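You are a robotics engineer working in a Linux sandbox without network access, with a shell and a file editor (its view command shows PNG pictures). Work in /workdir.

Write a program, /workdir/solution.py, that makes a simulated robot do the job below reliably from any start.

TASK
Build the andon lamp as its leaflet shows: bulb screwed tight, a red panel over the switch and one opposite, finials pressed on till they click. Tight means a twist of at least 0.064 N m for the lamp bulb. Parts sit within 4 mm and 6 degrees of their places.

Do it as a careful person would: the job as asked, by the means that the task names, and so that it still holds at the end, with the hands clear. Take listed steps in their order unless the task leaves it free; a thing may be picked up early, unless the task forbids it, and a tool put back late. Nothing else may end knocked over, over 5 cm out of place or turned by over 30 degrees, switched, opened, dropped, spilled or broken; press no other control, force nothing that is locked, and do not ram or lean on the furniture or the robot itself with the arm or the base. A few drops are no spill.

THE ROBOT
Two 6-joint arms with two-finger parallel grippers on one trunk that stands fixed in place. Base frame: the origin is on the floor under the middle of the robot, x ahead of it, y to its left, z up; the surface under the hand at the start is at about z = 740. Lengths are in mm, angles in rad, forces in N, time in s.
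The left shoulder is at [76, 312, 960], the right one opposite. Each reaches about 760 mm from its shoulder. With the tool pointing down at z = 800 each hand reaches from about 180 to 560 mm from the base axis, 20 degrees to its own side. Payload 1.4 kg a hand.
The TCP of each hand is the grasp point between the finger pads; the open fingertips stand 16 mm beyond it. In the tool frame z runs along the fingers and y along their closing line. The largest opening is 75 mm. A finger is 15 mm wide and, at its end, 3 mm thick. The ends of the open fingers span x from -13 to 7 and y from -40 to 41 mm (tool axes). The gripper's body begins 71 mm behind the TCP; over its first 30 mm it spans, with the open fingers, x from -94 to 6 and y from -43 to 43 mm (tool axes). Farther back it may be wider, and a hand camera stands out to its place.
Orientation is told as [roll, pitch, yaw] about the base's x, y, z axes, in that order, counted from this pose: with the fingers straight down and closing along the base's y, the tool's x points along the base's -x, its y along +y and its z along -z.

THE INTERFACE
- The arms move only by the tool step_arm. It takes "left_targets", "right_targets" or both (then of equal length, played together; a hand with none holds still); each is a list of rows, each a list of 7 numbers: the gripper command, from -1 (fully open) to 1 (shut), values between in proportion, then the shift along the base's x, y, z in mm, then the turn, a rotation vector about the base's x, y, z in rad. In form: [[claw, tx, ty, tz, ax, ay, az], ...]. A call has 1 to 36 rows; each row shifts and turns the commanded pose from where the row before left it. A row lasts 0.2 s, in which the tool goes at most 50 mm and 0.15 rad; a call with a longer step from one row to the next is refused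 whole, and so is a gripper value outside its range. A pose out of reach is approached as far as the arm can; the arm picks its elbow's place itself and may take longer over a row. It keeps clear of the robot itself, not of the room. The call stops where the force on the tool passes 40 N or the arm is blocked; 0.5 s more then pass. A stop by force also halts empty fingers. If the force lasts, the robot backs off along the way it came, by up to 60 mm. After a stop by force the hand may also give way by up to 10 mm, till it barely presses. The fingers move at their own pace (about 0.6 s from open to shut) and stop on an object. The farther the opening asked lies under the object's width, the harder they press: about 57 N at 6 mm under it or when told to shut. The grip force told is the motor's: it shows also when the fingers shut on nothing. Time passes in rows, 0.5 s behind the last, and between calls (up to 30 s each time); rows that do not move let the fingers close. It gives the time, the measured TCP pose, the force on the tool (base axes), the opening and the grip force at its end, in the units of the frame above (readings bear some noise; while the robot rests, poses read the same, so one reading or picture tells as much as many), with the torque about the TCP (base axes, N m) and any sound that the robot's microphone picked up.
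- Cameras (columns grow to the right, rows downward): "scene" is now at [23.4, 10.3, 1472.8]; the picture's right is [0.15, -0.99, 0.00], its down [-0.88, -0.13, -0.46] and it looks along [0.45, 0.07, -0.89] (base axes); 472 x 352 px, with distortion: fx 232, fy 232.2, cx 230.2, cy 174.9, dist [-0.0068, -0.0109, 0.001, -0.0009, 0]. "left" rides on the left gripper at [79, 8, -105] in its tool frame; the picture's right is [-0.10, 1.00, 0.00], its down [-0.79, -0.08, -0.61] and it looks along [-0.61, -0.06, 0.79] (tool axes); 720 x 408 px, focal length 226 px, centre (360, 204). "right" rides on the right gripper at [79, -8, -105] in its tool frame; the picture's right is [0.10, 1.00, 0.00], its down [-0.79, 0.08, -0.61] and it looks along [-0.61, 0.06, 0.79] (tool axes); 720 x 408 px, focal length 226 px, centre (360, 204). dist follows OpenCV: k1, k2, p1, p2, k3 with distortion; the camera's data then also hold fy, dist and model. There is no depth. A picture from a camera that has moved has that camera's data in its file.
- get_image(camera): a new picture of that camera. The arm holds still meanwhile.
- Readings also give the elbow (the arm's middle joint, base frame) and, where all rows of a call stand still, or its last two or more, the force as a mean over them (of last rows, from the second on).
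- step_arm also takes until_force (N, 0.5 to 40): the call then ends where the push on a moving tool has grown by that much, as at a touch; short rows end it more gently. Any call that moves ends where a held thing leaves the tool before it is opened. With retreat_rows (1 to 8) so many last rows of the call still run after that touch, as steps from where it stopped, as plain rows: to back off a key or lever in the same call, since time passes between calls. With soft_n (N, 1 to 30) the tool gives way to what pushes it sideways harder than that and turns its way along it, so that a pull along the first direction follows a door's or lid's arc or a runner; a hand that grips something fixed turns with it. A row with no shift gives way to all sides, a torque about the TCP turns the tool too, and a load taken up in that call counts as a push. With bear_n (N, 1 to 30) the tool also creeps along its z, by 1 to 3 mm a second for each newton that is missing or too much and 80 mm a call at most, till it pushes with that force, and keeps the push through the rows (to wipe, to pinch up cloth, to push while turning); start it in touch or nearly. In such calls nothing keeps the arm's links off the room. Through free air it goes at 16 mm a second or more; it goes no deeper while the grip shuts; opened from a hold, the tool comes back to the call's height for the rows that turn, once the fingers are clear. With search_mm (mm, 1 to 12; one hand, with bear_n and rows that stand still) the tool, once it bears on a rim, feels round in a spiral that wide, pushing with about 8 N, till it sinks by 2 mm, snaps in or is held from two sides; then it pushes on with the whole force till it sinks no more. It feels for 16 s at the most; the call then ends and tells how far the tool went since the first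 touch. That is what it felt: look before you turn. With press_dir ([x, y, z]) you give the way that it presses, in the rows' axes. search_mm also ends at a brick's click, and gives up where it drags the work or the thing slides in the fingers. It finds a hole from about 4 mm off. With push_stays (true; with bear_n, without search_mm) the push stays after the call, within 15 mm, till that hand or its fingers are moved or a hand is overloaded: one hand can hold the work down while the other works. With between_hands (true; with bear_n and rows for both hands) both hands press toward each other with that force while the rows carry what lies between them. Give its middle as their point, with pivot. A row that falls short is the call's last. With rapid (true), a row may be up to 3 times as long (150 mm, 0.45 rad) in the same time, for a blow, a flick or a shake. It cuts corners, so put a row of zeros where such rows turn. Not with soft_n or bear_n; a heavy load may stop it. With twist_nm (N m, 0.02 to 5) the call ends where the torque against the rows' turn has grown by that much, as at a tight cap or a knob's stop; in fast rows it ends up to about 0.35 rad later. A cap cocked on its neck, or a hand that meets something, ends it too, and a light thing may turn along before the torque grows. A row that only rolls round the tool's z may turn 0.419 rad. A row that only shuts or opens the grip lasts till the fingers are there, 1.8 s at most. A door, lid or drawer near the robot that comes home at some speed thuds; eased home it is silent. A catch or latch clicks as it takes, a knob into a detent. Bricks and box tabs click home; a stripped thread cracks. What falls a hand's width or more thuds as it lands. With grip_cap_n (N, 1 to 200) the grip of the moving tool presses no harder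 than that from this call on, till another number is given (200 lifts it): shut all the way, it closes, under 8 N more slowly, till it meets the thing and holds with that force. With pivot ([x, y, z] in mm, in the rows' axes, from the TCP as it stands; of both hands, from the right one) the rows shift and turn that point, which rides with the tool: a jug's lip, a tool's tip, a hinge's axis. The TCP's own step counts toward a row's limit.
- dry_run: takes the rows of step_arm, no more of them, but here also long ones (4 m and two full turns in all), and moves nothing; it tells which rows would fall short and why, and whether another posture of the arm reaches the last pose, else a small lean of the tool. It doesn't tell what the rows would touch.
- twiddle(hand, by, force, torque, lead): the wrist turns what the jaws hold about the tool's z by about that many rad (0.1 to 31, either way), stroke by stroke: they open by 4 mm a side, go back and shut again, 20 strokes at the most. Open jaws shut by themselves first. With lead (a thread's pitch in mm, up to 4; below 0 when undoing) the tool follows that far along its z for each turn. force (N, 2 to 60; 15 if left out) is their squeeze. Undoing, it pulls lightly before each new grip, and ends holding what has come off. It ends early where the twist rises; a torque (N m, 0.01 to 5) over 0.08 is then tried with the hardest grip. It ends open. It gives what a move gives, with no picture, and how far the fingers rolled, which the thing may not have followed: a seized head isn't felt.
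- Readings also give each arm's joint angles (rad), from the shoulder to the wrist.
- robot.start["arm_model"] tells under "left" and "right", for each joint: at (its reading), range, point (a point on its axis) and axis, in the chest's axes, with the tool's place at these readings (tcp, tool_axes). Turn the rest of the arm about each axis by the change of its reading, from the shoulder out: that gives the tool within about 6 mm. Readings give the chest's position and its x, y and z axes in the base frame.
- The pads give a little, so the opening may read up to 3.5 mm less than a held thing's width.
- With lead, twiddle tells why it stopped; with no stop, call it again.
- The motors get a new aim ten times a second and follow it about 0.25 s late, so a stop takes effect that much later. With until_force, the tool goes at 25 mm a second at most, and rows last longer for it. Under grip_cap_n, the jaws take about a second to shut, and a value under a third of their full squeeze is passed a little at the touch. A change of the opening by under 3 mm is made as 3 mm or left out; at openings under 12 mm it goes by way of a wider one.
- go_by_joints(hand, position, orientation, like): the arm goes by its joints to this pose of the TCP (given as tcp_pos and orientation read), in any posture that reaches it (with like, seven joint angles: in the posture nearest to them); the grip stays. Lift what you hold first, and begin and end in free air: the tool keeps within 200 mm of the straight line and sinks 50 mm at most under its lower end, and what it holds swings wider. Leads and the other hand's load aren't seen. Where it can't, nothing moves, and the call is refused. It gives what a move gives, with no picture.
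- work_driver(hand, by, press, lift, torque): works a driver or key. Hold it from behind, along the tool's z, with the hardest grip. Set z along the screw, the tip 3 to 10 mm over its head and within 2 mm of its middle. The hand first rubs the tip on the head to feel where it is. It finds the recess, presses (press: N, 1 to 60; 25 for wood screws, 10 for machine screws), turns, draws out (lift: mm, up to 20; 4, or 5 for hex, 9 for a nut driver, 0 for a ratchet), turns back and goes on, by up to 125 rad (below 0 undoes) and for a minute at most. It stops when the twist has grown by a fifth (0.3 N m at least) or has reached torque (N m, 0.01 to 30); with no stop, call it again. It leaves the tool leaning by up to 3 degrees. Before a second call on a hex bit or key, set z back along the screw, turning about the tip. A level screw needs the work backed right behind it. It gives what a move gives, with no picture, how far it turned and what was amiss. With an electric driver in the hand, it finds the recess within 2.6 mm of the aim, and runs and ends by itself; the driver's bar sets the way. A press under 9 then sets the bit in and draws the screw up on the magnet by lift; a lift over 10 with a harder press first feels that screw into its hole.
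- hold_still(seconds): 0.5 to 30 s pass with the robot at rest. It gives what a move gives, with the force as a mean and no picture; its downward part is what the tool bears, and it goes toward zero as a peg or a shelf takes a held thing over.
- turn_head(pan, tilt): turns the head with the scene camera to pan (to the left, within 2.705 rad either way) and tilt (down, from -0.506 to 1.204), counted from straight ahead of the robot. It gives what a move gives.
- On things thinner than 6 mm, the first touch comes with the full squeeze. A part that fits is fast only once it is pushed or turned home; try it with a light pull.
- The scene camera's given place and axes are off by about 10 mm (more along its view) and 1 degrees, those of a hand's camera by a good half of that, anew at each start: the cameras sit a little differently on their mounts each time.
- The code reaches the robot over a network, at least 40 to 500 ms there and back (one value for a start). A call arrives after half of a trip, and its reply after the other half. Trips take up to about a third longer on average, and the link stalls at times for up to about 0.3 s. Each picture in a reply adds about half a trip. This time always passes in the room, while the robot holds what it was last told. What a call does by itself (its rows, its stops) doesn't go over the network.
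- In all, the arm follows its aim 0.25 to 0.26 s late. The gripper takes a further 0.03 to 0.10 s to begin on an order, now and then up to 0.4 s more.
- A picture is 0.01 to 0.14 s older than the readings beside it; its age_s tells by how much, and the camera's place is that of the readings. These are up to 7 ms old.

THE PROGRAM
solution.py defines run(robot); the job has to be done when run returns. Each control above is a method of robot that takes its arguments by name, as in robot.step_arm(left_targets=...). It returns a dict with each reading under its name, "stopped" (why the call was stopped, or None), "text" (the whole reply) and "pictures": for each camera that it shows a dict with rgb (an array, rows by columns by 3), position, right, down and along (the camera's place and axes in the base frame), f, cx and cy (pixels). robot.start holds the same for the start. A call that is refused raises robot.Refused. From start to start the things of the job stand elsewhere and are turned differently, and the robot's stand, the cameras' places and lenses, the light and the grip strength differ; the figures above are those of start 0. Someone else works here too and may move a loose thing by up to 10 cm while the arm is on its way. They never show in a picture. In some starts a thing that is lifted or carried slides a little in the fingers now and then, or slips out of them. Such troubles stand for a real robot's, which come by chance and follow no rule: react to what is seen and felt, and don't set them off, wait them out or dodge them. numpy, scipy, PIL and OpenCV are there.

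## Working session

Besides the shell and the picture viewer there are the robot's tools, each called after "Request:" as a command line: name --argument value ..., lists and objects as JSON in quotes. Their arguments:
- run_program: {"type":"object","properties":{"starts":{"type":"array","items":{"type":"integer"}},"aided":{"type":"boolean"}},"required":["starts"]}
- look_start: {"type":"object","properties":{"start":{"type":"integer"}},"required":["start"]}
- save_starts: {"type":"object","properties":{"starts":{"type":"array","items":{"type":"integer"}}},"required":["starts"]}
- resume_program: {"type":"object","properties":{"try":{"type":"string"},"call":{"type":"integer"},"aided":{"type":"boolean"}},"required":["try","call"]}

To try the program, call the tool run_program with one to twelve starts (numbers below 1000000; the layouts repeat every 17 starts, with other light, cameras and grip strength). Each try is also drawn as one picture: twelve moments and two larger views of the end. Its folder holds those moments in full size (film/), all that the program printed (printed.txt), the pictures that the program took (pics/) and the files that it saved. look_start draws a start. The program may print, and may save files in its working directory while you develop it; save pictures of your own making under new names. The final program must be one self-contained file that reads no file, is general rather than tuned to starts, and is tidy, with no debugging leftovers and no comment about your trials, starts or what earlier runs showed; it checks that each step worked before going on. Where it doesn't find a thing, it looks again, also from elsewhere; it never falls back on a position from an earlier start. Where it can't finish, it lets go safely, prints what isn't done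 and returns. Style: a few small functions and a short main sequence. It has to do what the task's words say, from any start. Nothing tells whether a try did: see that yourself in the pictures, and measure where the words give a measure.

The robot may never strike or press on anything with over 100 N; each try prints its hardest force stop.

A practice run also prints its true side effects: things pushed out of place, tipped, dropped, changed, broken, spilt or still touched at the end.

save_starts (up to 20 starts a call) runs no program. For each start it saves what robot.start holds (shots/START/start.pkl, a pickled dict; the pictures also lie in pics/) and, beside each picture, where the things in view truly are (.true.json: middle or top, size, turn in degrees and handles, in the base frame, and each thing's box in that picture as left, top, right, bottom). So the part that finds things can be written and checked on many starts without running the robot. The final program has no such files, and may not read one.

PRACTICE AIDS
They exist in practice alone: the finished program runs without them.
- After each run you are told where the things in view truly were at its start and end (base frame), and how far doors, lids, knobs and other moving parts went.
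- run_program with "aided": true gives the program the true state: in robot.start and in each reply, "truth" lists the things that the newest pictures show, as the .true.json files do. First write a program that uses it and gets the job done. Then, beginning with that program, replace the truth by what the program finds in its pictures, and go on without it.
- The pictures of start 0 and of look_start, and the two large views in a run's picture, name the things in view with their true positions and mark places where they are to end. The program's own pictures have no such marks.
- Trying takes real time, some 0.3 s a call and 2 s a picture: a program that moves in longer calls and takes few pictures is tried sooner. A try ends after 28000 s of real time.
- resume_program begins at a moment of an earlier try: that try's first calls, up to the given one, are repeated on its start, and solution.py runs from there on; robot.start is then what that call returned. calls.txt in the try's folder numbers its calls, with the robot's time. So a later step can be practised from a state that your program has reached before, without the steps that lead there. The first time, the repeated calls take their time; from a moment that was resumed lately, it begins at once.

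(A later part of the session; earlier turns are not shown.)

```bash
cd /workdir && cat src/j_plan.py src/h_find.py && cat hooks.py mk.py ed.py
```

```text
# ---------------------------------------------------------------- choosing grasps

def round_pinches(height, width):
    return [((0, 0, height), np.cos(a) * X + np.sin(a) * Y, width, 0) for a in np.arange(12) * np.pi / 12]


PANEL_PINCHES = [((x, 0, z), Y, 4, abs(x) / 30 + (53 - z) / 30) for x in (-32, -16, 0, 16, 32) for z in (53, 38)]
# For each kind of part: its pinches (middle, closing line, width, price), how far past the middle
# the fingertips may reach, and how many turns about its z axis leave it the same.
HOLDS = {
    "battery": ([((0, 0, 5), Y, 30, 0), ((0, 0, 5), X, 46, 2), ((0, 0, 0), Z, 17, 3), ((0, 0, 0), Y, 30, 1)], (3.5,), 2),
    "holder": (round_pinches(6, 26.5), (8,), 4),
    "bulb": (round_pinches(10.5, 32), (8, 12), 24),
    "post": ([((0, 0, z), axis, 18.5, 0.3 + z / 100) for z in (-30, -5, 20, 40) for axis in (X, Y)], (12, 4), 4),
    "red panel": (PANEL_PINCHES, (8,), 2),
    "cream panel": (PANEL_PINCHES, (8,), 2),
    "plain rail": ([((x, 0, 0.5), Y, 18.2, abs(x) / 30) for x in (-35, -18, 0, 18, 35)]
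                   + [((x, 0, 0), Z, 11, 0.5) for x in (-30, 0, 30, -68, 68)], (3.5, 2), 2),
    "lipped rail": ([((x, 0, 5), Y, 18.2, abs(x) / 30) for x in (-35, -18, 0, 18, 35)]
                    + [((x, 0, 0), Z, 22, 0.5) for x in (-25, 0, 25)]
                    + [((x, 0, 5.5), Z, 11, 1.0) for x in (-68, 68)], (4, 7), 2),
    "finial": (round_pinches(-2, 15.6) + [((0, 0, 0), Z, 18.7, 2)], (2, 4), 24),
    "base": ([((x, 47.2 * s, 30), Y, 48, 0) for x in (-4, -2, 0, 2, 4) for s in (1, -1)], (8,), 1),
}
# The ways of lying, as in LOOKS, in which a part may be put down, and how far it may lean when it is let go.
PUT_DOWN = {"battery": [(0, 0), (0, 0.7)], "holder": [(0, 0), (1, 0)], "bulb": [(0, 0)], "post": [(0, 0)],
            "finial": [(0, 0), (1, 0)], "plain rail": [(0, 0), (0, 0.75)], "lipped rail": [(0, 0), (0, 0.4)]}
COMPACT = ("battery", "holder", "bulb", "finial")
# A grasp: the tool's pose in the part's frame, the width held, a price, the length of the approach, the middle
# between the pads, and the width once a part that was taken askew has turned flat between them.
GRASP = np.dtype([("tool", float, (4, 4)), ("width", float), ("price", float), ("approach", float),
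                  ("middle", float, 3), ("narrow", float)])
SPARE, HOVER = 13.0, 12.0
LEEWAY = np.array([0, 0, 0, 0.25, 0, 0])
LAMP_ZONE, PART_ZONE = Shape(box("room", 600, 230, 50)), Shape(box("room", 130, 130, 50))


def swept(x, z):
    """Whether points in the tool's frame lie where the fingers close."""
    return (x < 8) & (x > -9 - 0.9 * (16 - z)) & (z < 17.5)


@functools.cache
def grasps(kind):
    """All ways to hold a kind of part squarely."""
    pinches, overlaps, _ = HOLDS[kind]
    rows = []
    for (middle, axis, width, price), sign, overlap in itertools.product(pinches, (1, -1), overlaps):
        for angle in np.radians(np.arange(0, 360, 5)):
            z = pose(turn=angle * axis)[:3, :3] @ (Y if axis[2] else -Z)
            T = frame(np.cross(sign * axis, z), sign * axis, z, middle - (16 - overlap) * z)
            x, y, z = apply(inv(T), skin(SHAPES[kind], 3)).T
            bumps = swept(x, z) & (abs(y) > width / 2 + 1.5) & (abs(y) < width / 2 + 30)
            bumps |= (z < -58) & (x > -98) & (x < 12) | (z < -88) & (x < 108) & (x > 0)
            if not bumps.any():
                approach = np.clip(42 - z[(x < 8) & (x > -30)].min(), 40, 100)
                rows.append((T, width, price + 0.05 * (max(overlaps) - overlap), approach, middle, width))
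    return np.array(rows, GRASP)


def grasps_askew(part):
    """Grasps that close level, turned aside from the square ones; they serve to carry a part to a better place."""
    holds, up, found = grasps(part.kind), part.pose[2, :3], []
    holds = holds[(abs(holds["tool"][:, :3, 1] @ up) < 0.3) & (holds["tool"][:, :3, 2] @ up < 0)]
    closing = holds["tool"][:, :3, 1]
    levelling = Rotation.from_rotvec(np.cross(up, closing) * (closing @ up)[:, None])
    for angle in (-0.7, -0.45, -0.22, 0, 0.22, 0.45, 0.7):
        turned, turn = holds.copy(), (Rotation.from_rotvec(angle * up) * levelling).as_matrix()
        turned["tool"][:, :3, 3] -= holds["middle"]
        turned["tool"][:, :3] = turn @ turned["tool"][:, :3]
        turned["tool"][:, :3, 3] += holds["middle"]
        x, y, z = apply_each(inv(turned["tool"])[:, None], skin(part.shape, 4)).T
        turned["width"] = np.maximum(2 * (abs(y) * swept(x, z)).max(0), holds["width"] + 0.1)
        turned["price"] += 2 + 5 * abs(angle)
        found.append(turned[turned["width"] < OPEN - SPARE])
    return np.concatenate(found)


def alike(kind, T):
    """All poses in which a part looks as it does at T."""
    return T @ spin(2, np.arange(HOLDS[kind][2]) * 2 * np.pi / HOLDS[kind][2])


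def height_of_hand(arm, tools, widths):
    """How far the hand stays above the board or the table."""
    corners = [(finger.points[:12], s / 2) for finger, s in zip(arm.fingers, (1, -1))]
    corners += [(shape.points[::step] - 3 * Z, 0) for shape, step in ((arm.palm, 1), (HEEL, 1), (MOTOR, 2), (BRACKET, 1))]
    points = np.concatenate([p + np.multiply.outer(widths * s, Y)[:, None] for p, s in corners], axis=1)
    points = points @ tools[:, :3, :3].transpose(0, 2, 1) + tools[:, None, :3, 3]
    height = points[..., 2] - ground(points)
    return np.minimum(height[:, :24].min(1), height[:, 24:].min(1) - 6)


def stance_costs(arm, obstacles, poses, holds, rise, prices=0, exact=True):
    """Costs[pose, grasp] of holding a part at these poses with these grasps: infinite where the arm cannot
    reach or has no room to come and go, along its fingers when empty and straight up with the part.
    Unless it has to be exact, the hand may lean a little to spare the wrist."""
    limit, leeway = 200 if exact else 400, np.multiply.outer([[not exact], [1], [1], [not exact], [not exact]], LEEWAY)
    tool = (poses[:, None] @ holds["tool"]).reshape(-1, 4, 4)
    prices = np.broadcast_to(prices + holds["price"], (len(poses), len(holds))).ravel()
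    cost, holds = np.full(len(tool), np.inf), np.tile(holds, len(poses))
    rows = np.flatnonzero((tool[:, 2, 2] < 0.05) & np.isfinite(prices))
    rows = rows[arm.rough_reach(tool[rows]) > -0.3]
    rows = rows[np.argsort(prices[rows] + tool[rows, 2, 2] + RANDOM.uniform(0, 3, len(rows)))[:12 * limit]]
    above = height_of_hand(arm, tool[rows], holds["width"][rows] + SPARE)
    rows, above = rows[above > 0.5], above[above > 0.5]
    if len(rows):
        tool, back = tool[rows], -holds["approach"][rows]
        q, reach = arm.angles(np.stack([tool, tool @ slid(back / 2, Z), tool @ slid(back, Z),
                                        raised(tool, rise / 2), raised(tool, rise)]))
        keep = np.flatnonzero((reach > -1).all(0) & (reach_left(q - leeway).min(0) > 0.03) & (np.ptp(q, axis=0).max(1) < 0.9))
        tilt, reach = np.arccos(-tool[:, 2, 2].clip(-1, 1)), reach.min(0)
        rough = prices[rows] + 12 * (0.2 - reach).clip(0) + 80 * (-0.1 - reach).clip(0) + 1.2 * tilt ** 2
        rough += 0.6 / above.clip(0.3, 6) + sum(3 * (norm((q[0] - bad) * LEVER, axis=1) < 50) for bad in arm.balked)
        keep = keep[np.argsort(rough[keep] + RANDOM.uniform(0, 2, len(keep)))]
        for batch in np.array_split(keep, len(keep) // limit + 1):
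            if len(batch) and np.isfinite(cost).sum() < limit / 3:
                width = np.tile(holds["width"][rows[batch]] + SPARE, 5)
                room = arm_clearance(arm, q[:, batch].reshape(-1, 6), obstacles, width).reshape(5, -1).min(0)
                cost[rows[batch]] = np.where(room > 1, rough[batch] + 6 / room.clip(0.5, 12), np.inf)
    return cost.reshape(len(poses), -1)


class Move:
    """Take a part with this arm and grasp, and bring it to this pose: its seat, or a rest on the board."""

    def __init__(self, cost=np.inf, part=None, arm=None, hold=None, goal=None):
        self.cost, self.part, self.arm, self.hold, self.goal = cost, part, arm, hold, goal
        self.rest = self.ends = None


def cheapest(moves):
    return min(moves, key=lambda move: move.cost, default=Move())


def first_holds(bench, part, at=None, obstacles=None, askew=False):
    """For each arm that can take a part, or that holds it: the grasps, priced for taking it."""
    for arm in bench.arms:
        if arm.held is part and at is None:
            return [(arm, np.array([(inv(part.pose), arm.width, 0, arm.approach, 0 * X, arm.width)], GRASP))]
    found, obstacles = [], obstacles or bench.obstacles([part])
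    for arm in bench.arms:
        holds, poses = grasps_askew(part) if askew else grasps(part.kind).copy(), (part.pose if at is None else at)[None]
        holds["price"] = stance_costs(arm, obstacles, poses, holds, part.lift, exact=False)[0]
        found += [(arm, holds[np.isfinite(holds["price"])])]
    return [(arm, holds) for arm, holds in found if len(holds)]


def pick_price(bench, part, obstacles):
    """The price of the cheapest grasp that gets a part away from where it lies."""
    for askew in (False, True)[:1 + (part.kind in COMPACT)]:
        prices = [holds["price"].min() for _, holds in first_holds(bench, part, None, obstacles, askew)]
        if min(prices, default=np.inf) < 7:
            break
    return min(prices, default=np.inf)


def best_move(bench, part, options, goals, rise, prices=0):
    """The cheapest way to bring a part to one of the goals with one of the arms and grasps on offer."""
    moves = []
    for arm, holds in options:
        cost = stance_costs(arm, bench.obstacles([part]), goals, holds, rise, np.reshape(prices, (-1, 1)))
        goal, k = np.unravel_index(cost.argmin(), cost.shape)
        moves.append(Move(cost[goal, k], part, arm, holds[k], goals[goal]))
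    return cheapest(moves)


def free_spots(bench, part, rest, lean, count, shun):
    """Poses, drawn at random, in which a part could be put down on the board, clear of the lamp and the shunned."""
    lying = pose(turn=lean * X) @ LOOKS[part.kind][1][rest]
    lying = raised(lying, 4 * (lean > 0) - apply(lying, part.shape.points)[:, 2].min())
    poses = spin(2, RANDOM.uniform(0, 2 * np.pi, 600)) @ lying
    poses[:, :2, 3] = RANDOM.uniform([-170, -400], [90, 400], (600, 2))
    zones = [(LAMP_ZONE, bench.base.pose)] + [(PART_ZONE, pose(thing.pose[:3, 3])) for thing in shun]
    room = bench.obstacles([part], zones).clearance(part.shape, poses, 10, berth=20)
    on_board = ground(apply_each(poses[:, None], 1.1 * part.shape.points[::3])).min(1) == 0
    return poses[np.argsort(-room - 100 * on_board)[:min(count, (on_board & (room > 0)).sum())]]


def detour(bench, part, options, shun):
    """A move that puts a part down where the rest of its way to a seat is cheap."""
    moves, seat = [], bench.next_seat(part.kind)
    for _, (rest, lean) in itertools.product(range(10), PUT_DOWN.get(part.kind, ()) if options else ()):
        spots = free_spots(bench, part, rest, lean, 4, shun)
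        if len(spots):
            move = best_move(bench, part, options, np.concatenate([alike(part.kind, T) for T in spots]), LIFT, lean)
            if move.cost < np.inf:
                move.rest, move.ends = rest, level(part.kind, rest, move.goal)
                move.cost += min(seat.best_move(bench, part, first_holds(bench, part, move.ends)).cost, 40)
                moves.append(move)
            if sum(move.cost < 25 for move in moves) > 4 or len(moves) > 9:
                break
    return cheapest(moves)


def way_aside(bench, part, shun=()):
    """The cheapest detour, with a grasp askew if the square ones are dear."""
    move = detour(bench, part, first_holds(bench, part), shun)
    if move.cost > 13 and part.kind in COMPACT and not bench.held():
        return cheapest([move, detour(bench, part, first_holds(bench, part, askew=True), shun)])
    return move


def in_the_way(bench, part):
    """The things that are best moved before a part is taken."""
    near = [t for t in bench.things if t is not part and not t.seated and t.kind in PUT_DOWN]
    near = sorted(near, key=lambda thing: norm((thing.pose - part.pose)[:2, 3]))[:4]
    best = np.inf, ()
    for others in (c for count in range(5) for c in itertools.combinations(near, count)):
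        if 8 * len(others) + 2 < best[0]:
            price = 8 * len(others) + pick_price(bench, part, bench.obstacles([part, *others]))
            best = min(best, (price, others), key=lambda pair: pair[0])
    return best[1]


# ---------------------------------------------------------------- looking round

def ground(points):
    """Height of the board or the table under points."""
    x, y = points[..., 0], points[..., 1]
    return np.where((x > FELT[0][0] - 3) & (x < FELT[0][1] + 3) & (abs(y) < FELT[1][1] + 3), 0.0, TABLE_TOP)


def floor_grid(bench, step, centre, radius):
    """Points just over the places round a centre where a part may lie."""
    points = np.mgrid[-270:235:step, -540:600:step, 0:1].reshape(3, -1).T.astype(float)
    points = points[norm(points[:, :2] - centre[:2], axis=1) < radius]
    points[:, 2] = ground(points) + 10
    for leaflet in (t for t in bench.things if t.kind == "leaflet"):
        x, y, _ = apply(inv(leaflet.pose), points).T
        points = points[(x < 0) | (abs(y) > 215)]
    return points


def insight(view, camera, points, bodies):
    """How well a camera would show the points, from 0 where they are hidden to 1 where they are near."""
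    seen = apply(inv(camera), points)
    uv = view.project(seen)
    shown = view.holds(uv, 10) & (seen[:, 2] > 30)
    shown[shown] = view.cast(bodies, uv[shown])[0] > seen[shown, 2] - 2
    return shown * (1 - np.exp(-(320 / np.maximum(seen[:, 2], 150)) ** 4))


def viewpoints(bench, arm, points, wish, distance):
    """Reachable, roomy joint angles from which the hand camera looks at the points that are wished for."""
    n = 3000
    turns = spin(2, RANDOM.uniform(-np.pi, np.pi, n)) @ spin(1, RANDOM.normal(0, 0.4, n))
    tools = turns @ spin(0, RANDOM.normal(0, 0.3, n)) @ TOOL_DOWN
    spot = arm.mount[:3, 3] + np.outer(RANDOM.uniform(*distance, n), [-0.25, 0, 0.97])
    tools[:, :3, 3] = points[RANDOM.choice(len(points), n, p=wish / wish.sum())] - apply_each(tools, spot)
    q, reach = arm.angles(tools)
    q = q[(reach > 0.08) & (tools[:, 2, 3] > distance[0] - 115)][:150]
    return q[arm_clearance(arm, q, Obstacles(bench.bodies(), ROOMY), arm.width) >= ROOMY]


def best_viewpoint(bench, arms, points, wish, distance, liking):
    """The arm and joint angles with which a hand camera shows most of the points that are wished for."""
    best, wanted = (0, None, None), wish > 0.05 * wish.max()
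    for arm in arms:
        hand = [(shape, inv(arm.mount) @ T) for shape, T in arm.hand()]
        change = abs(bench.other(arm).q - PARKED).max() > 0.1
        for q in viewpoints(bench, arm, points, wish, distance)[:40]:
            camera = arm.frames(q)[2] @ arm.mount
            bodies = [(shape, inv(camera) @ T) for shape, T in bench.bodies(bench.loose())] + hand
            worth = wish[wanted] @ insight(arm.lens, camera, points[wanted], bodies) * liking(camera[:3, 3])
            worth /= 1 + 0.1 * abs(q - arm.q).max() + 0.4 * change
            if worth > best[0]:
                best = worth, arm, q
    return best[1:]
import sys,os,time; sys.path.insert(0,'/workdir')
import rec
np.set_printoptions(precision=1,suppress=True,linewidth=200)
def said(reply):
    return ' | '.join(l for l in reply['text'].split('\n') if not l.startswith(('time','left','right','chest','head pan','truth')))[:260]
def checkpoint(bench,steps):
    bench.left=len(steps)
    if not steps or len(steps)>21: return
    what=f"{steps[0][3].kind} {steps[0][3].local[:2, 3]}" if len(steps)<20 else steps[0][0]
    n=bench.robot.n; print(f'== {what} call {n} t={max(a.reply["time"] for a in bench.arms):.0f} cpu={time.process_time():.0f}',flush=True)
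    for v in [a.lens for a in bench.arms]+[bench.overview]: v.blurred={}
    rec.dump((bench,bench.seats),f'state{n}.pkl',globals())
    if len(steps)<=STOP: raise SystemExit
STOP=-1
def keep(bench,part,views,found):
    import copy
    b=copy.copy(bench); b.overview=None; b.arms=[]; b.seats=[]; V=[copy.copy(v) for v in views]
    for v in V: v.blurred={}; v.tint=None; v.rgb=cv2.imencode('.png',v.rgb)[1]
    rec.dump((b,part,V,found,found and true(part.kind,found.pose[:3,3])),f'exam{bench.robot.n}.pkl',globals())
def report(bench):
    print('== end',f't={max(a.reply["time"] for a in bench.arms):.0f} cpu={time.process_time():.0f}',sum(bool(s.part) for s in bench.seats))
    builtins.print('filled',sum(bool(s.part and s.fast) for s in bench.seats),'of 19')
def resume(bench):
    import glob
    now=bench.robot.start['time']
    if now<1: return bench
    C=[]
    for f in glob.glob(f'/workdir/runs/*_start{START}/state*.pkl'):
        d,n=f[:-4].split('/state')
        if os.path.exists(d+'/calls.txt') and d!=os.getcwd():
            t=[float(l.split()[1]) for l in open(d+'/calls.txt') if l.split()[0]==n]
            if t: C.append((round(abs(t[0]-now),0),-int(d.split('/')[-1][:3]),f,int(n)))
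    _,_,f,n=min(C); bench.robot.n=n; print('resumed',f,min(C)[0])
    b,old=rec.restore(f,globals(),bench.robot); b.seats=lamp_seats(b.base)
    for k,v in bench.__dict__.items(): b.__dict__.setdefault(k,v)
    for a,new in zip(b.arms,bench.arms):
        for k,v in new.__dict__.items(): a.__dict__.setdefault(k,v)
    for t in b.things:
        for k,v in bench.base.__dict__.items(): t.__dict__.setdefault(k,v)
    for s,o in zip(b.seats,old): s.part,s.fast=o.part,getattr(o,"fast",s.fast)
    return b
import builtins,traceback
LOG=open('log.txt','w')
def print(*a,**k): builtins.print(*([f'[{REC[0].n}]'] if REC else []),*a,file=LOG,flush=True)
REC=[]
def mm(g): return g*[1,1,1,1e3,1e3,1e3]
START=int(os.getcwd().split('start')[-1]) if 'start' in os.getcwd() else 0
NAMES={'battery pack':'battery','bulb holder':'holder','lamp bulb':'bulb','brass finial':'finial','plain rail':'plain rail','lipped rail':'lipped rail','lamp post':'post','red lamp panel':'red panel','cream lamp panel':'cream panel'}
def true(kind,p):
    """true place less p, yaw, tilt"""
    r=REC[0]
    if not r.truth: return ''
    if not hasattr(true,'base'):
        import lay; d=os.getcwd(); os.chdir('/workdir'); true.base=lay.base(START%17); os.chdir(d)
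    c=[(np.array(t['centre'])-true.base-p,t['yaw'],t['tilt']) for t in r.truth if NAMES.get(t['name'])==kind]
    return min(c,key=lambda c:norm(c[0])) if c else ''
"""mk.py -> final file; mk.py - -> with debugging; mk.py RUNDIR CALL -> for resume_program; mk.py exp.py"""
import glob,sys
s=''.join(open(f).read() for f in sorted(glob.glob('/workdir/src/[a-z]_*.py'))); a=sys.argv[1:]
if a:
    s+='\n'+open('/workdir/hooks.py').read()+(open(a[0]).read() if a[0].endswith('.py') else '')
    s+='''
_run=run
def run(robot):
    open('prog.py','w').write(open('/workdir/solution.py').read())
    REC.append(rec.Rec(robot))
    try: _run(REC[0])
    except SystemExit: pass
    except Exception: print(traceback.format_exc()); builtins.print('CRASH')
'''
else: s=''.join(l for l in s.splitlines(True) if '#dbg' not in l)
open('/workdir/solution.py','w').write(s); compile(s,'solution.py','exec'); print(s.count('\n'),'lines')
def sub(f,a,b):
    f='/workdir/'+f; s=open(f).read(); assert a in s,(f,a); open(f,'w').write(s.replace(a,b))
def between(f,a,b,new):
    f='/workdir/'+f; s=open(f).read(); i=s.index(a); j=s.index(b,i) if b else len(s); open(f,'w').write(s[:i]+new+s[j:])
```

```bash
cd /workdir && cat src/i_detect.py
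```

```text
# ---------------------------------------------------------------- finding loose parts

UPRIGHT, ON_SIDE, ON_END, UPSIDE_DOWN = (pose(turn=np.pi / 2 * t) for t in (0 * X, X, Y, 2 * X))
# For each kind of part: its main material, and the ways in which it can lie.
LOOKS = {
    "battery": ("green", [UPRIGHT, pose(turn=0.55 * X), ON_SIDE, ON_END]),
    "holder": ("white", [UPRIGHT, ON_SIDE, UPSIDE_DOWN]),
    "bulb": ("glass", [ON_END, pose(turn=2.1 * Y)]),
    "plain rail": ("dark", [UPRIGHT, ON_SIDE]),
    "lipped rail": ("light", [UPRIGHT, ON_SIDE, UPSIDE_DOWN]),
    "finial": ("brass", [UPRIGHT, ON_END]),
    "post": ("post", [ON_END]),
    "red panel": ("red", [ON_SIDE]),
    "cream panel": ("cream", [ON_SIDE]),
}
ROUND, REVERSIBLE = ("bulb", "finial"), ("battery", "plain rail")
HUES = np.array([[1, -1, 0], [0, -1, 1], [1 / 3, 1 / 3, 1 / 3]], np.float32).T
WARMTH = np.array([0.025, -0.045, -0.04])
SURE, LIKELY, POSSIBLE = 0.42, 0.3, 0.15
LYING_FLAT = np.array([3, 3, 0.3, 0.005, 0.005, 0.12])
LYING_ASLANT = np.array([3, 3, 3, 0.12, 0.12, 0.12])


def coarse_grid(view):
    return np.mgrid[2:view.size[1]:4, 2:view.size[0]:4][::-1].transpose(1, 2, 0)


def mask(view, bodies):
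    """For every fourth pixel, the depth up to which a part would show apart from the bodies, and their material."""
    uv = coarse_grid(view)
    depth, _, material, _ = view.cast(bodies, uv.reshape(-1, 2))
    low = apply(view.pose, view.rays(uv.reshape(-1, 2)) * depth[:, None])[:, 2] < 1
    floor = low & np.isin(material, [MATERIAL[name] for name in ("felt", "table", "light")])
    depth = np.where(floor, depth + 25, depth - 45).reshape(uv.shape[:2])
    return cv2.erode(depth, np.ones((2, 2))), material.reshape(uv.shape[:2])


def study(bench, view):
    """Prepares a picture for finding parts: masks what stands there anyway, and takes colours against the felt."""
    view.open, material = mask(view, view.sees(bench.bodies(bench.loose())) + view.others)
    view.depth = view.open
    colour, usual = np.log(view.smooth(0.7) + 25), LOG_COLOUR[MATERIAL["felt"]]
    felt = colour[2::4, 2::4][material == MATERIAL["felt"]]
    felt = np.percentile(felt, 55, axis=0) if len(felt) > 50 else usual
    view.tint = (colour - felt.astype(np.float32)) @ HUES
    view.palette = (np.minimum(LOG_COLOUR - usual + felt, np.log(275)) - felt) @ HUES
    return view


def likeness(view, tint, material):
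    """How much colours look like a material, from 0 to 1, in plain light, in glare or in light thrown back by wood."""
    mean = view.palette[MATERIAL[material]]
    glare = 0.25 * (view.palette[MATERIAL["white"]] - mean)
    spread = [0.04, 0.04, 0.12 if mean[2] > 0 else 0.22] + np.array([0.2, 0.2, 0.1]) * abs(mean)
    cover = np.diag(spread ** 2) + np.outer(glare, glare) + np.outer(WARMTH, WARMTH)
    off = (tint - (mean + 0.3 * glare).astype(np.float32)) @ np.linalg.cholesky(inv(cover)).astype(np.float32)
    return 1 / (1 + np.einsum("...i,...i", off, off) / 6) ** 2


def probe(view, points):
    """Colours at points[n, m] of the world, and the weight of each: zero where it is hidden."""
    seen = apply(inv(view.pose).astype(np.float32), points.astype(np.float32))
    uv = view.project(seen).astype(np.float32)
    cell = (uv / 4).astype(int)
    depth = view.depth[cell[..., 1].clip(0, len(view.depth) - 1), cell[..., 0].clip(0, view.depth.shape[1] - 1)]
    z = np.maximum(seen[..., 2], 1)
    weight = (view.holds(uv) & (z > 30) & (z < depth)) * np.minimum(view.f / z, 1.5)
    return np.concatenate([cv2.remap(view.tint, rows, None, cv2.INTER_LINEAR)
                           for rows in np.array_split(uv, len(uv) // 30000 + 1)]), weight


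def resting(kind, rest):
    """A part lying on z = 0 in one of its ways."""
    T = LOOKS[kind][1][rest]
    return raised(T, -apply(T, SHAPES[kind].points)[:, 2].min())


@functools.cache
def stencil(kind, rest):
    """Points of a part just inside and just outside its outline as seen from above; of a round part, from the side."""
    T = ON_END if kind in ROUND else LOOKS[kind][1][rest]
    above = View(dict(f=9000, cx=100.5, cy=100.5, rgb=np.zeros((201, 201, 3)),
                      right=X, down=-Y, along=-Z, position=9000 * Z))
    uv = np.mgrid[:201, :201][::-1].reshape(2, -1).T
    depth = above.cast([(SHAPES[kind], inv(above.pose) @ T)], uv)[0].reshape(201, 201)
    inset = cv2.distanceTransform((depth < 9100).astype(np.uint8), cv2.DIST_L2, 5)
    ring = cv2.findContours((inset > 3).astype(np.uint8), cv2.RETR_EXTERNAL, cv2.CHAIN_APPROX_NONE)[0][0][:, 0]
    count = 12 + len(ring) // 16
    u, v = ring[np.arange(count) * len(ring) // count].T
    dv, du = np.gradient(cv2.GaussianBlur(inset, (0, 0), 1.5))
    inside = np.c_[u - 100, 100 - v, (9000 - depth[v, u]) * (kind not in ROUND)]
    outside = inside + 7 * unit(np.c_[-du[v, u], dv[v, u], np.zeros(count)])
    return apply(inv(T), inside), apply(inv(T), outside)


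def stencil_scores(kind, rest, poses, views):
    """How well the pictures show a part's colour inside its outline and another outside, at each pose."""
    inside, outside = stencil(kind, rest)
    axes, places = poses[:, :3, :3].transpose(0, 2, 1).copy(), poses[:, None, :3, 3]
    score, total = 0, 0.5 * len(inside)
    for view in views:
        if kind in ROUND:
            axes[:, 1] = unit(np.cross(axes[:, 2], places[:, 0] - view.pose[:3, 3]))
        (a, weight), (b, _) = probe(view, inside @ axes + places), probe(view, outside @ axes + places)
        contrast, like = np.sqrt(np.einsum("...i,...i", a - b, a - b)), likeness(view, a, LOOKS[kind][0])
        if kind == "bulb":
            like = np.where(inside[:, 2] < -12, 0.3 + 0.5 * likeness(view, a, "steel"), like)
        score += (weight * like * contrast / (contrast + 0.15)).sum(1)
        total += weight.sum(1)
    return score / total


def proposals(kind, views, places):
    """Likely poses of a kind of part near the places, the best first, each with its way of lying."""
    material, rests = LOOKS[kind]
    round_about = 16 * np.array([0 * X, X, Y, -X, -Y])
    salience, total = 0, 0.5
    for view in views:
        tint, weight = probe(view, places[:, None] + round_about)
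        contrast = norm(tint[:, 1:] - tint[:, :1], axis=2).max(1)
        salience += weight[:, 0] * likeness(view, tint[:, 0], material) * contrast / (contrast + 0.15)
        total += weight[:, 0]
    chance = (salience / total) ** 4 + 1e-12
    found = []
    for rest in range(len(rests)):
        T, inside = resting(kind, rest), stencil(kind, rest)[0]
        n = 300 * len(inside) if len(places) > 5000 else 80 * len(inside)
        poses = spin(2, RANDOM.uniform(0, 2 * np.pi, n)) @ T
        anchors = apply_each(poses, inside[RANDOM.integers(len(inside), size=n)] * RANDOM.uniform(0.6, 1, (n, 1)))
        poses[:, :2, 3] += (places[RANDOM.choice(len(places), n, p=chance / chance.sum())] - anchors)[:, :2]
        poses[:, 2, 3] += ground(poses[:, :3, 3])
        size = norm(inside, axis=1).max()
        for jitter in (1.0, 0.7, 0.4, 0.25, 0):
            scores = stencil_scores(kind, rest, poses, views)
            best = distinct(poses, scores, 0.3 * size, 16 if jitter else 8)
            poses, scores = poses[best], scores[best]
            if jitter:
                poses = np.concatenate([poses, jittered(np.repeat(poses, 40, axis=0), size, jitter)])
        found += [(score, rest, T) for score, T in zip(scores, poses)]
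    return sorted(found, key=lambda item: -item[0])


def distinct(poses, scores, apart, count):
    """Indices of the best poses that differ in place or heading."""
    marks = np.c_[poses[:, :3, 3] / apart, 0.8 * poses[:, :2, 2], 0.02 * apart * poses[:, :2, 0]]
    scores, chosen = scores.copy(), []
    while len(chosen) < count and scores.max() >= 0:
        chosen.append(scores.argmax())
        scores[norm(marks - marks[chosen[-1]], axis=1) < 1] = -1
    return chosen


def jittered(poses, size, scale):
    steps = RANDOM.normal(0, scale, (len(poses), 6))
    turns = Rotation.from_rotvec(steps[:, 3:] * [3, 3, 6] / max(size, 20)).as_matrix()
    out = poses.copy()
    out[:, :3, :3] = turns @ poses[:, :3, :3]
    out[:, :3, 3] += steps[:, :3] * [3, 3, 2]
    out[:, :2, 3] += poses[:, :2, 0] * RANDOM.normal(0, scale * size / 8, (len(poses), 1))
    return out


def fitted(kind, T, spread, views, bodies):
    """A part fitted to pictures from a first guess, with the share of its outline that they confirm.

    Each picture after the first may lie a little off, as the cameras' places are not known exactly.
    """
    def model(x):
        shifts = np.r_[0, 0, x[6:]].reshape(-1, 2)
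        return [[(SHAPES[kind], pose([*shift, 0]) @ inv(view.pose) @ nudged(T, x[:6]))]
                for view, shift in zip(views, shifts)]

    cover = block_diag(np.diag(spread ** 2) if spread.ndim == 1 else spread, 0.4 * np.eye(2 * len(views) - 2))
    fit = Fit(views, model, [view.sees(bodies) + view.others for view in views], cover, 3.0)
    unsure = fit.unsure()
    blurs = [blur for blur in (6, 3.5, 2) if blur < 0.6 * unsure] + [1.2]
    part = Thing(kind, nudged(T, fit.search(blurs, 60 + 60 * len(blurs)).refine().x[:6]))
    part.share, part.length = (value[0] for value in fit.support())
    part.merit = 0.6 * part.share
    return part


def level(kind, rest, T):
    """The pose near T in which a part lies flat on the board or the table."""
    flat = resting(kind, rest)
    turn = T @ inv(flat)
    flat = pose([*T[:2, 3], 0], np.arctan2(turn[1, 0] - turn[0, 1], turn[0, 0] + turn[1, 1]) * Z) @ flat
    points = apply(flat, skin(SHAPES[kind], 6))
    return raised(flat, np.percentile(ground(points[points[:, 2] < 2.5]), 60))


def settled(kind, rest, T, views, bodies):
    """The better of two fits: lying flat on the board or the table, or lying aslant."""
    flat, aslant = (fitted(kind, *guess, views, bodies)
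                    for guess in ((level(kind, rest, T), LYING_FLAT), (T, LYING_ASLANT)))
    flat.share += 0.04 + 1.5 / norm(SHAPES[kind].points, axis=1).max()
    part = max(flat, aslant, key=lambda part: part.share)
    part.merit = part.share * np.sqrt(0.03 + stencil_scores(kind, rest, part.pose[None], views)[0])
    part.rest, part.flat = rest, part is flat
    if kind in REVERSIBLE and part.pose[2, 2] < -0.3:
        part.pose = part.pose @ UPSIDE_DOWN
    return part


def detect(bench, kind, views, places, hint=None):
    """The likeliest part of this kind that the pictures show near the places and that is not known yet."""
    bodies = bench.bodies()
    known, loose = Obstacles(bodies), [(t.shape, t.pose) for t in bench.loose()]
    for view in views:
        view.depth = np.minimum(view.open, mask(view, view.sees(loose))[0]) if loose else view.open
    places = places[known.gaps(places) > 3]
    guesses = proposals(kind, views, places) if len(places) else []
    if hint:
        guesses.insert(0, (guesses[0][0] if guesses else 0, hint.rest, hint.pose))
    found, reach = None, 6 + 0.4 * norm(SHAPES[kind].points, axis=1).max()
    for _ in range(5):
        if not guesses or found and (found.merit > SURE or guesses[0][0] < 0.1):
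            break
        place = guesses[0][2][:3, 3]
        here = [g for g in guesses if norm(g[2][:3, 3] - place) < reach]
        guesses = [g for g in guesses if norm(g[2][:3, 3] - place) >= reach]
        best = sorted(views, key=lambda view: -probe(view, place[None, None] + 8 * np.eye(3))[1].sum())[:3]
        parts = [settled(kind, rest, T, best, bodies) for score, rest, T in here[:6] if score >= 0.65 * here[0][0]]
        parts = [part for part in parts if known.gaps(part.pose[None, :3, 3])[0] > 0]
        found = max(parts + [found] * bool(found), key=lambda part: part.merit, default=None)
    return found
```

```bash
cd /workdir && cat ins.sh lg.sh; ls runs | tail -16; cat t54.py
```

```text
# ins.sh RUN FROM-regex TO-regex starts...
r=$1; a=$2; b=$3; shift 3
for s in "$@"; do awk -v a="== ($a)" -v b="== ($b)" '$0~a{p=1} $0~b{p=0} p' runs/$(printf %03d $r)_start$s/log.txt | python -c "
import sys,re
o=''
def f(t,idx): v=[float(x) for x in t.split()]; return ','.join('%.0f'%v[i] if i>1 else '%.1f'%v[i] for i in idx)
for l in sys.stdin:
    if '==' in l: o+='\n$s '+l.split()[2][:4]+','.join(re.findall(r'-?\d+(?=\.[ \]])',l))+':'
    m=re.search(r'move.*(left|right).*None \[(.*?)\]',l)
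    if m: o+=' '+m[1][0]+'t'+m[2].split()[1][:-1]
    m=re.search(r'near \[(.*?)\] \[(.*?)\]',l)
    if m: o+=' n'+f(m[1],[0,1])+(' l%+.0f%+.0f'%tuple(float(x) for x in m[2].split()[:2])).replace(' l+0+0','').replace('-0','').replace('+0','')
    m=re.search(r' in \[(.*?)\] \[(.*?)\]',l)
    if m: o+=' IN '+f(m[1],range(3))
    m=re.search(r' down \[(.*?)\]',l)
    if m: o+=' d'+f(m[1],[2])
    m=re.search(r' press (\d+) \[(.*?)\](.*)',l)
    if m and (int(m[1]) in (4,14) or 'snap' in m[3]): o+=' p'+m[1]+':'+f(m[2],[2])+'!'*('snap' in m[3])
    if 'setback' in l and 'grasp' not in l: o+=' FAIL'+('' if 'go in' in l else '('+l.split('setback:')[1].strip()[-40:]+')')
print(o.strip())
"; done
# lg.sh RUN START [from-call to-call] [grep pattern]
awk -v a=${3:-0} -v b=${4:-99999} '{n=substr($1,2)+0; if (substr($1,1,1)!="[" || n>=a && n<=b) print}' /workdir/runs/$(printf %03d $1)_start$2/log.txt | grep -v " found " | grep -E "${5:-.}" | sed 's/  */ /g; s/array//g; s/\[ /[/g; s/\. / /g; s/\.\]/]/g; s/ \]/]/g' | cut -c1-${W:-220}
022_start63
022_start64
022_start65
023_start68
023_start69
023_start70
023_start71
023_start72
023_start73
023_start74
023_start75
023_start76
023_start77
023_start78
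023_start79
024_start68
import re,sys,glob,numpy as np
for f in sorted(glob.glob(f'runs/{int(sys.argv[1]):03d}_start*/log.txt')):
    kind='';last=None;o=''
    for l in open(f):
        m=re.search(r'move (.*?) (left|right)',l)
        if m: kind=m[1]
        if ' shut ' in l: last=None
        m=re.search(r'\[(\d+)\]\s+over .*\(array\(\[(.*?)\]\), (.*?), (.*?)\)',l)
        if m:
            v=np.array([float(x) for x in m[2].split(',')])
            if np.linalg.norm(v)>float(sys.argv[2]) and np.linalg.norm(v)<40 and (last is None or np.linalg.norm(v-last)>2.5): o+=f' [{m[1]}]{kind}:{v[0]:.1f},{v[1]:.1f},{v[2]:.1f} t{m[4]}'; last=v
    print(f.split('/')[1][9:],o)
```

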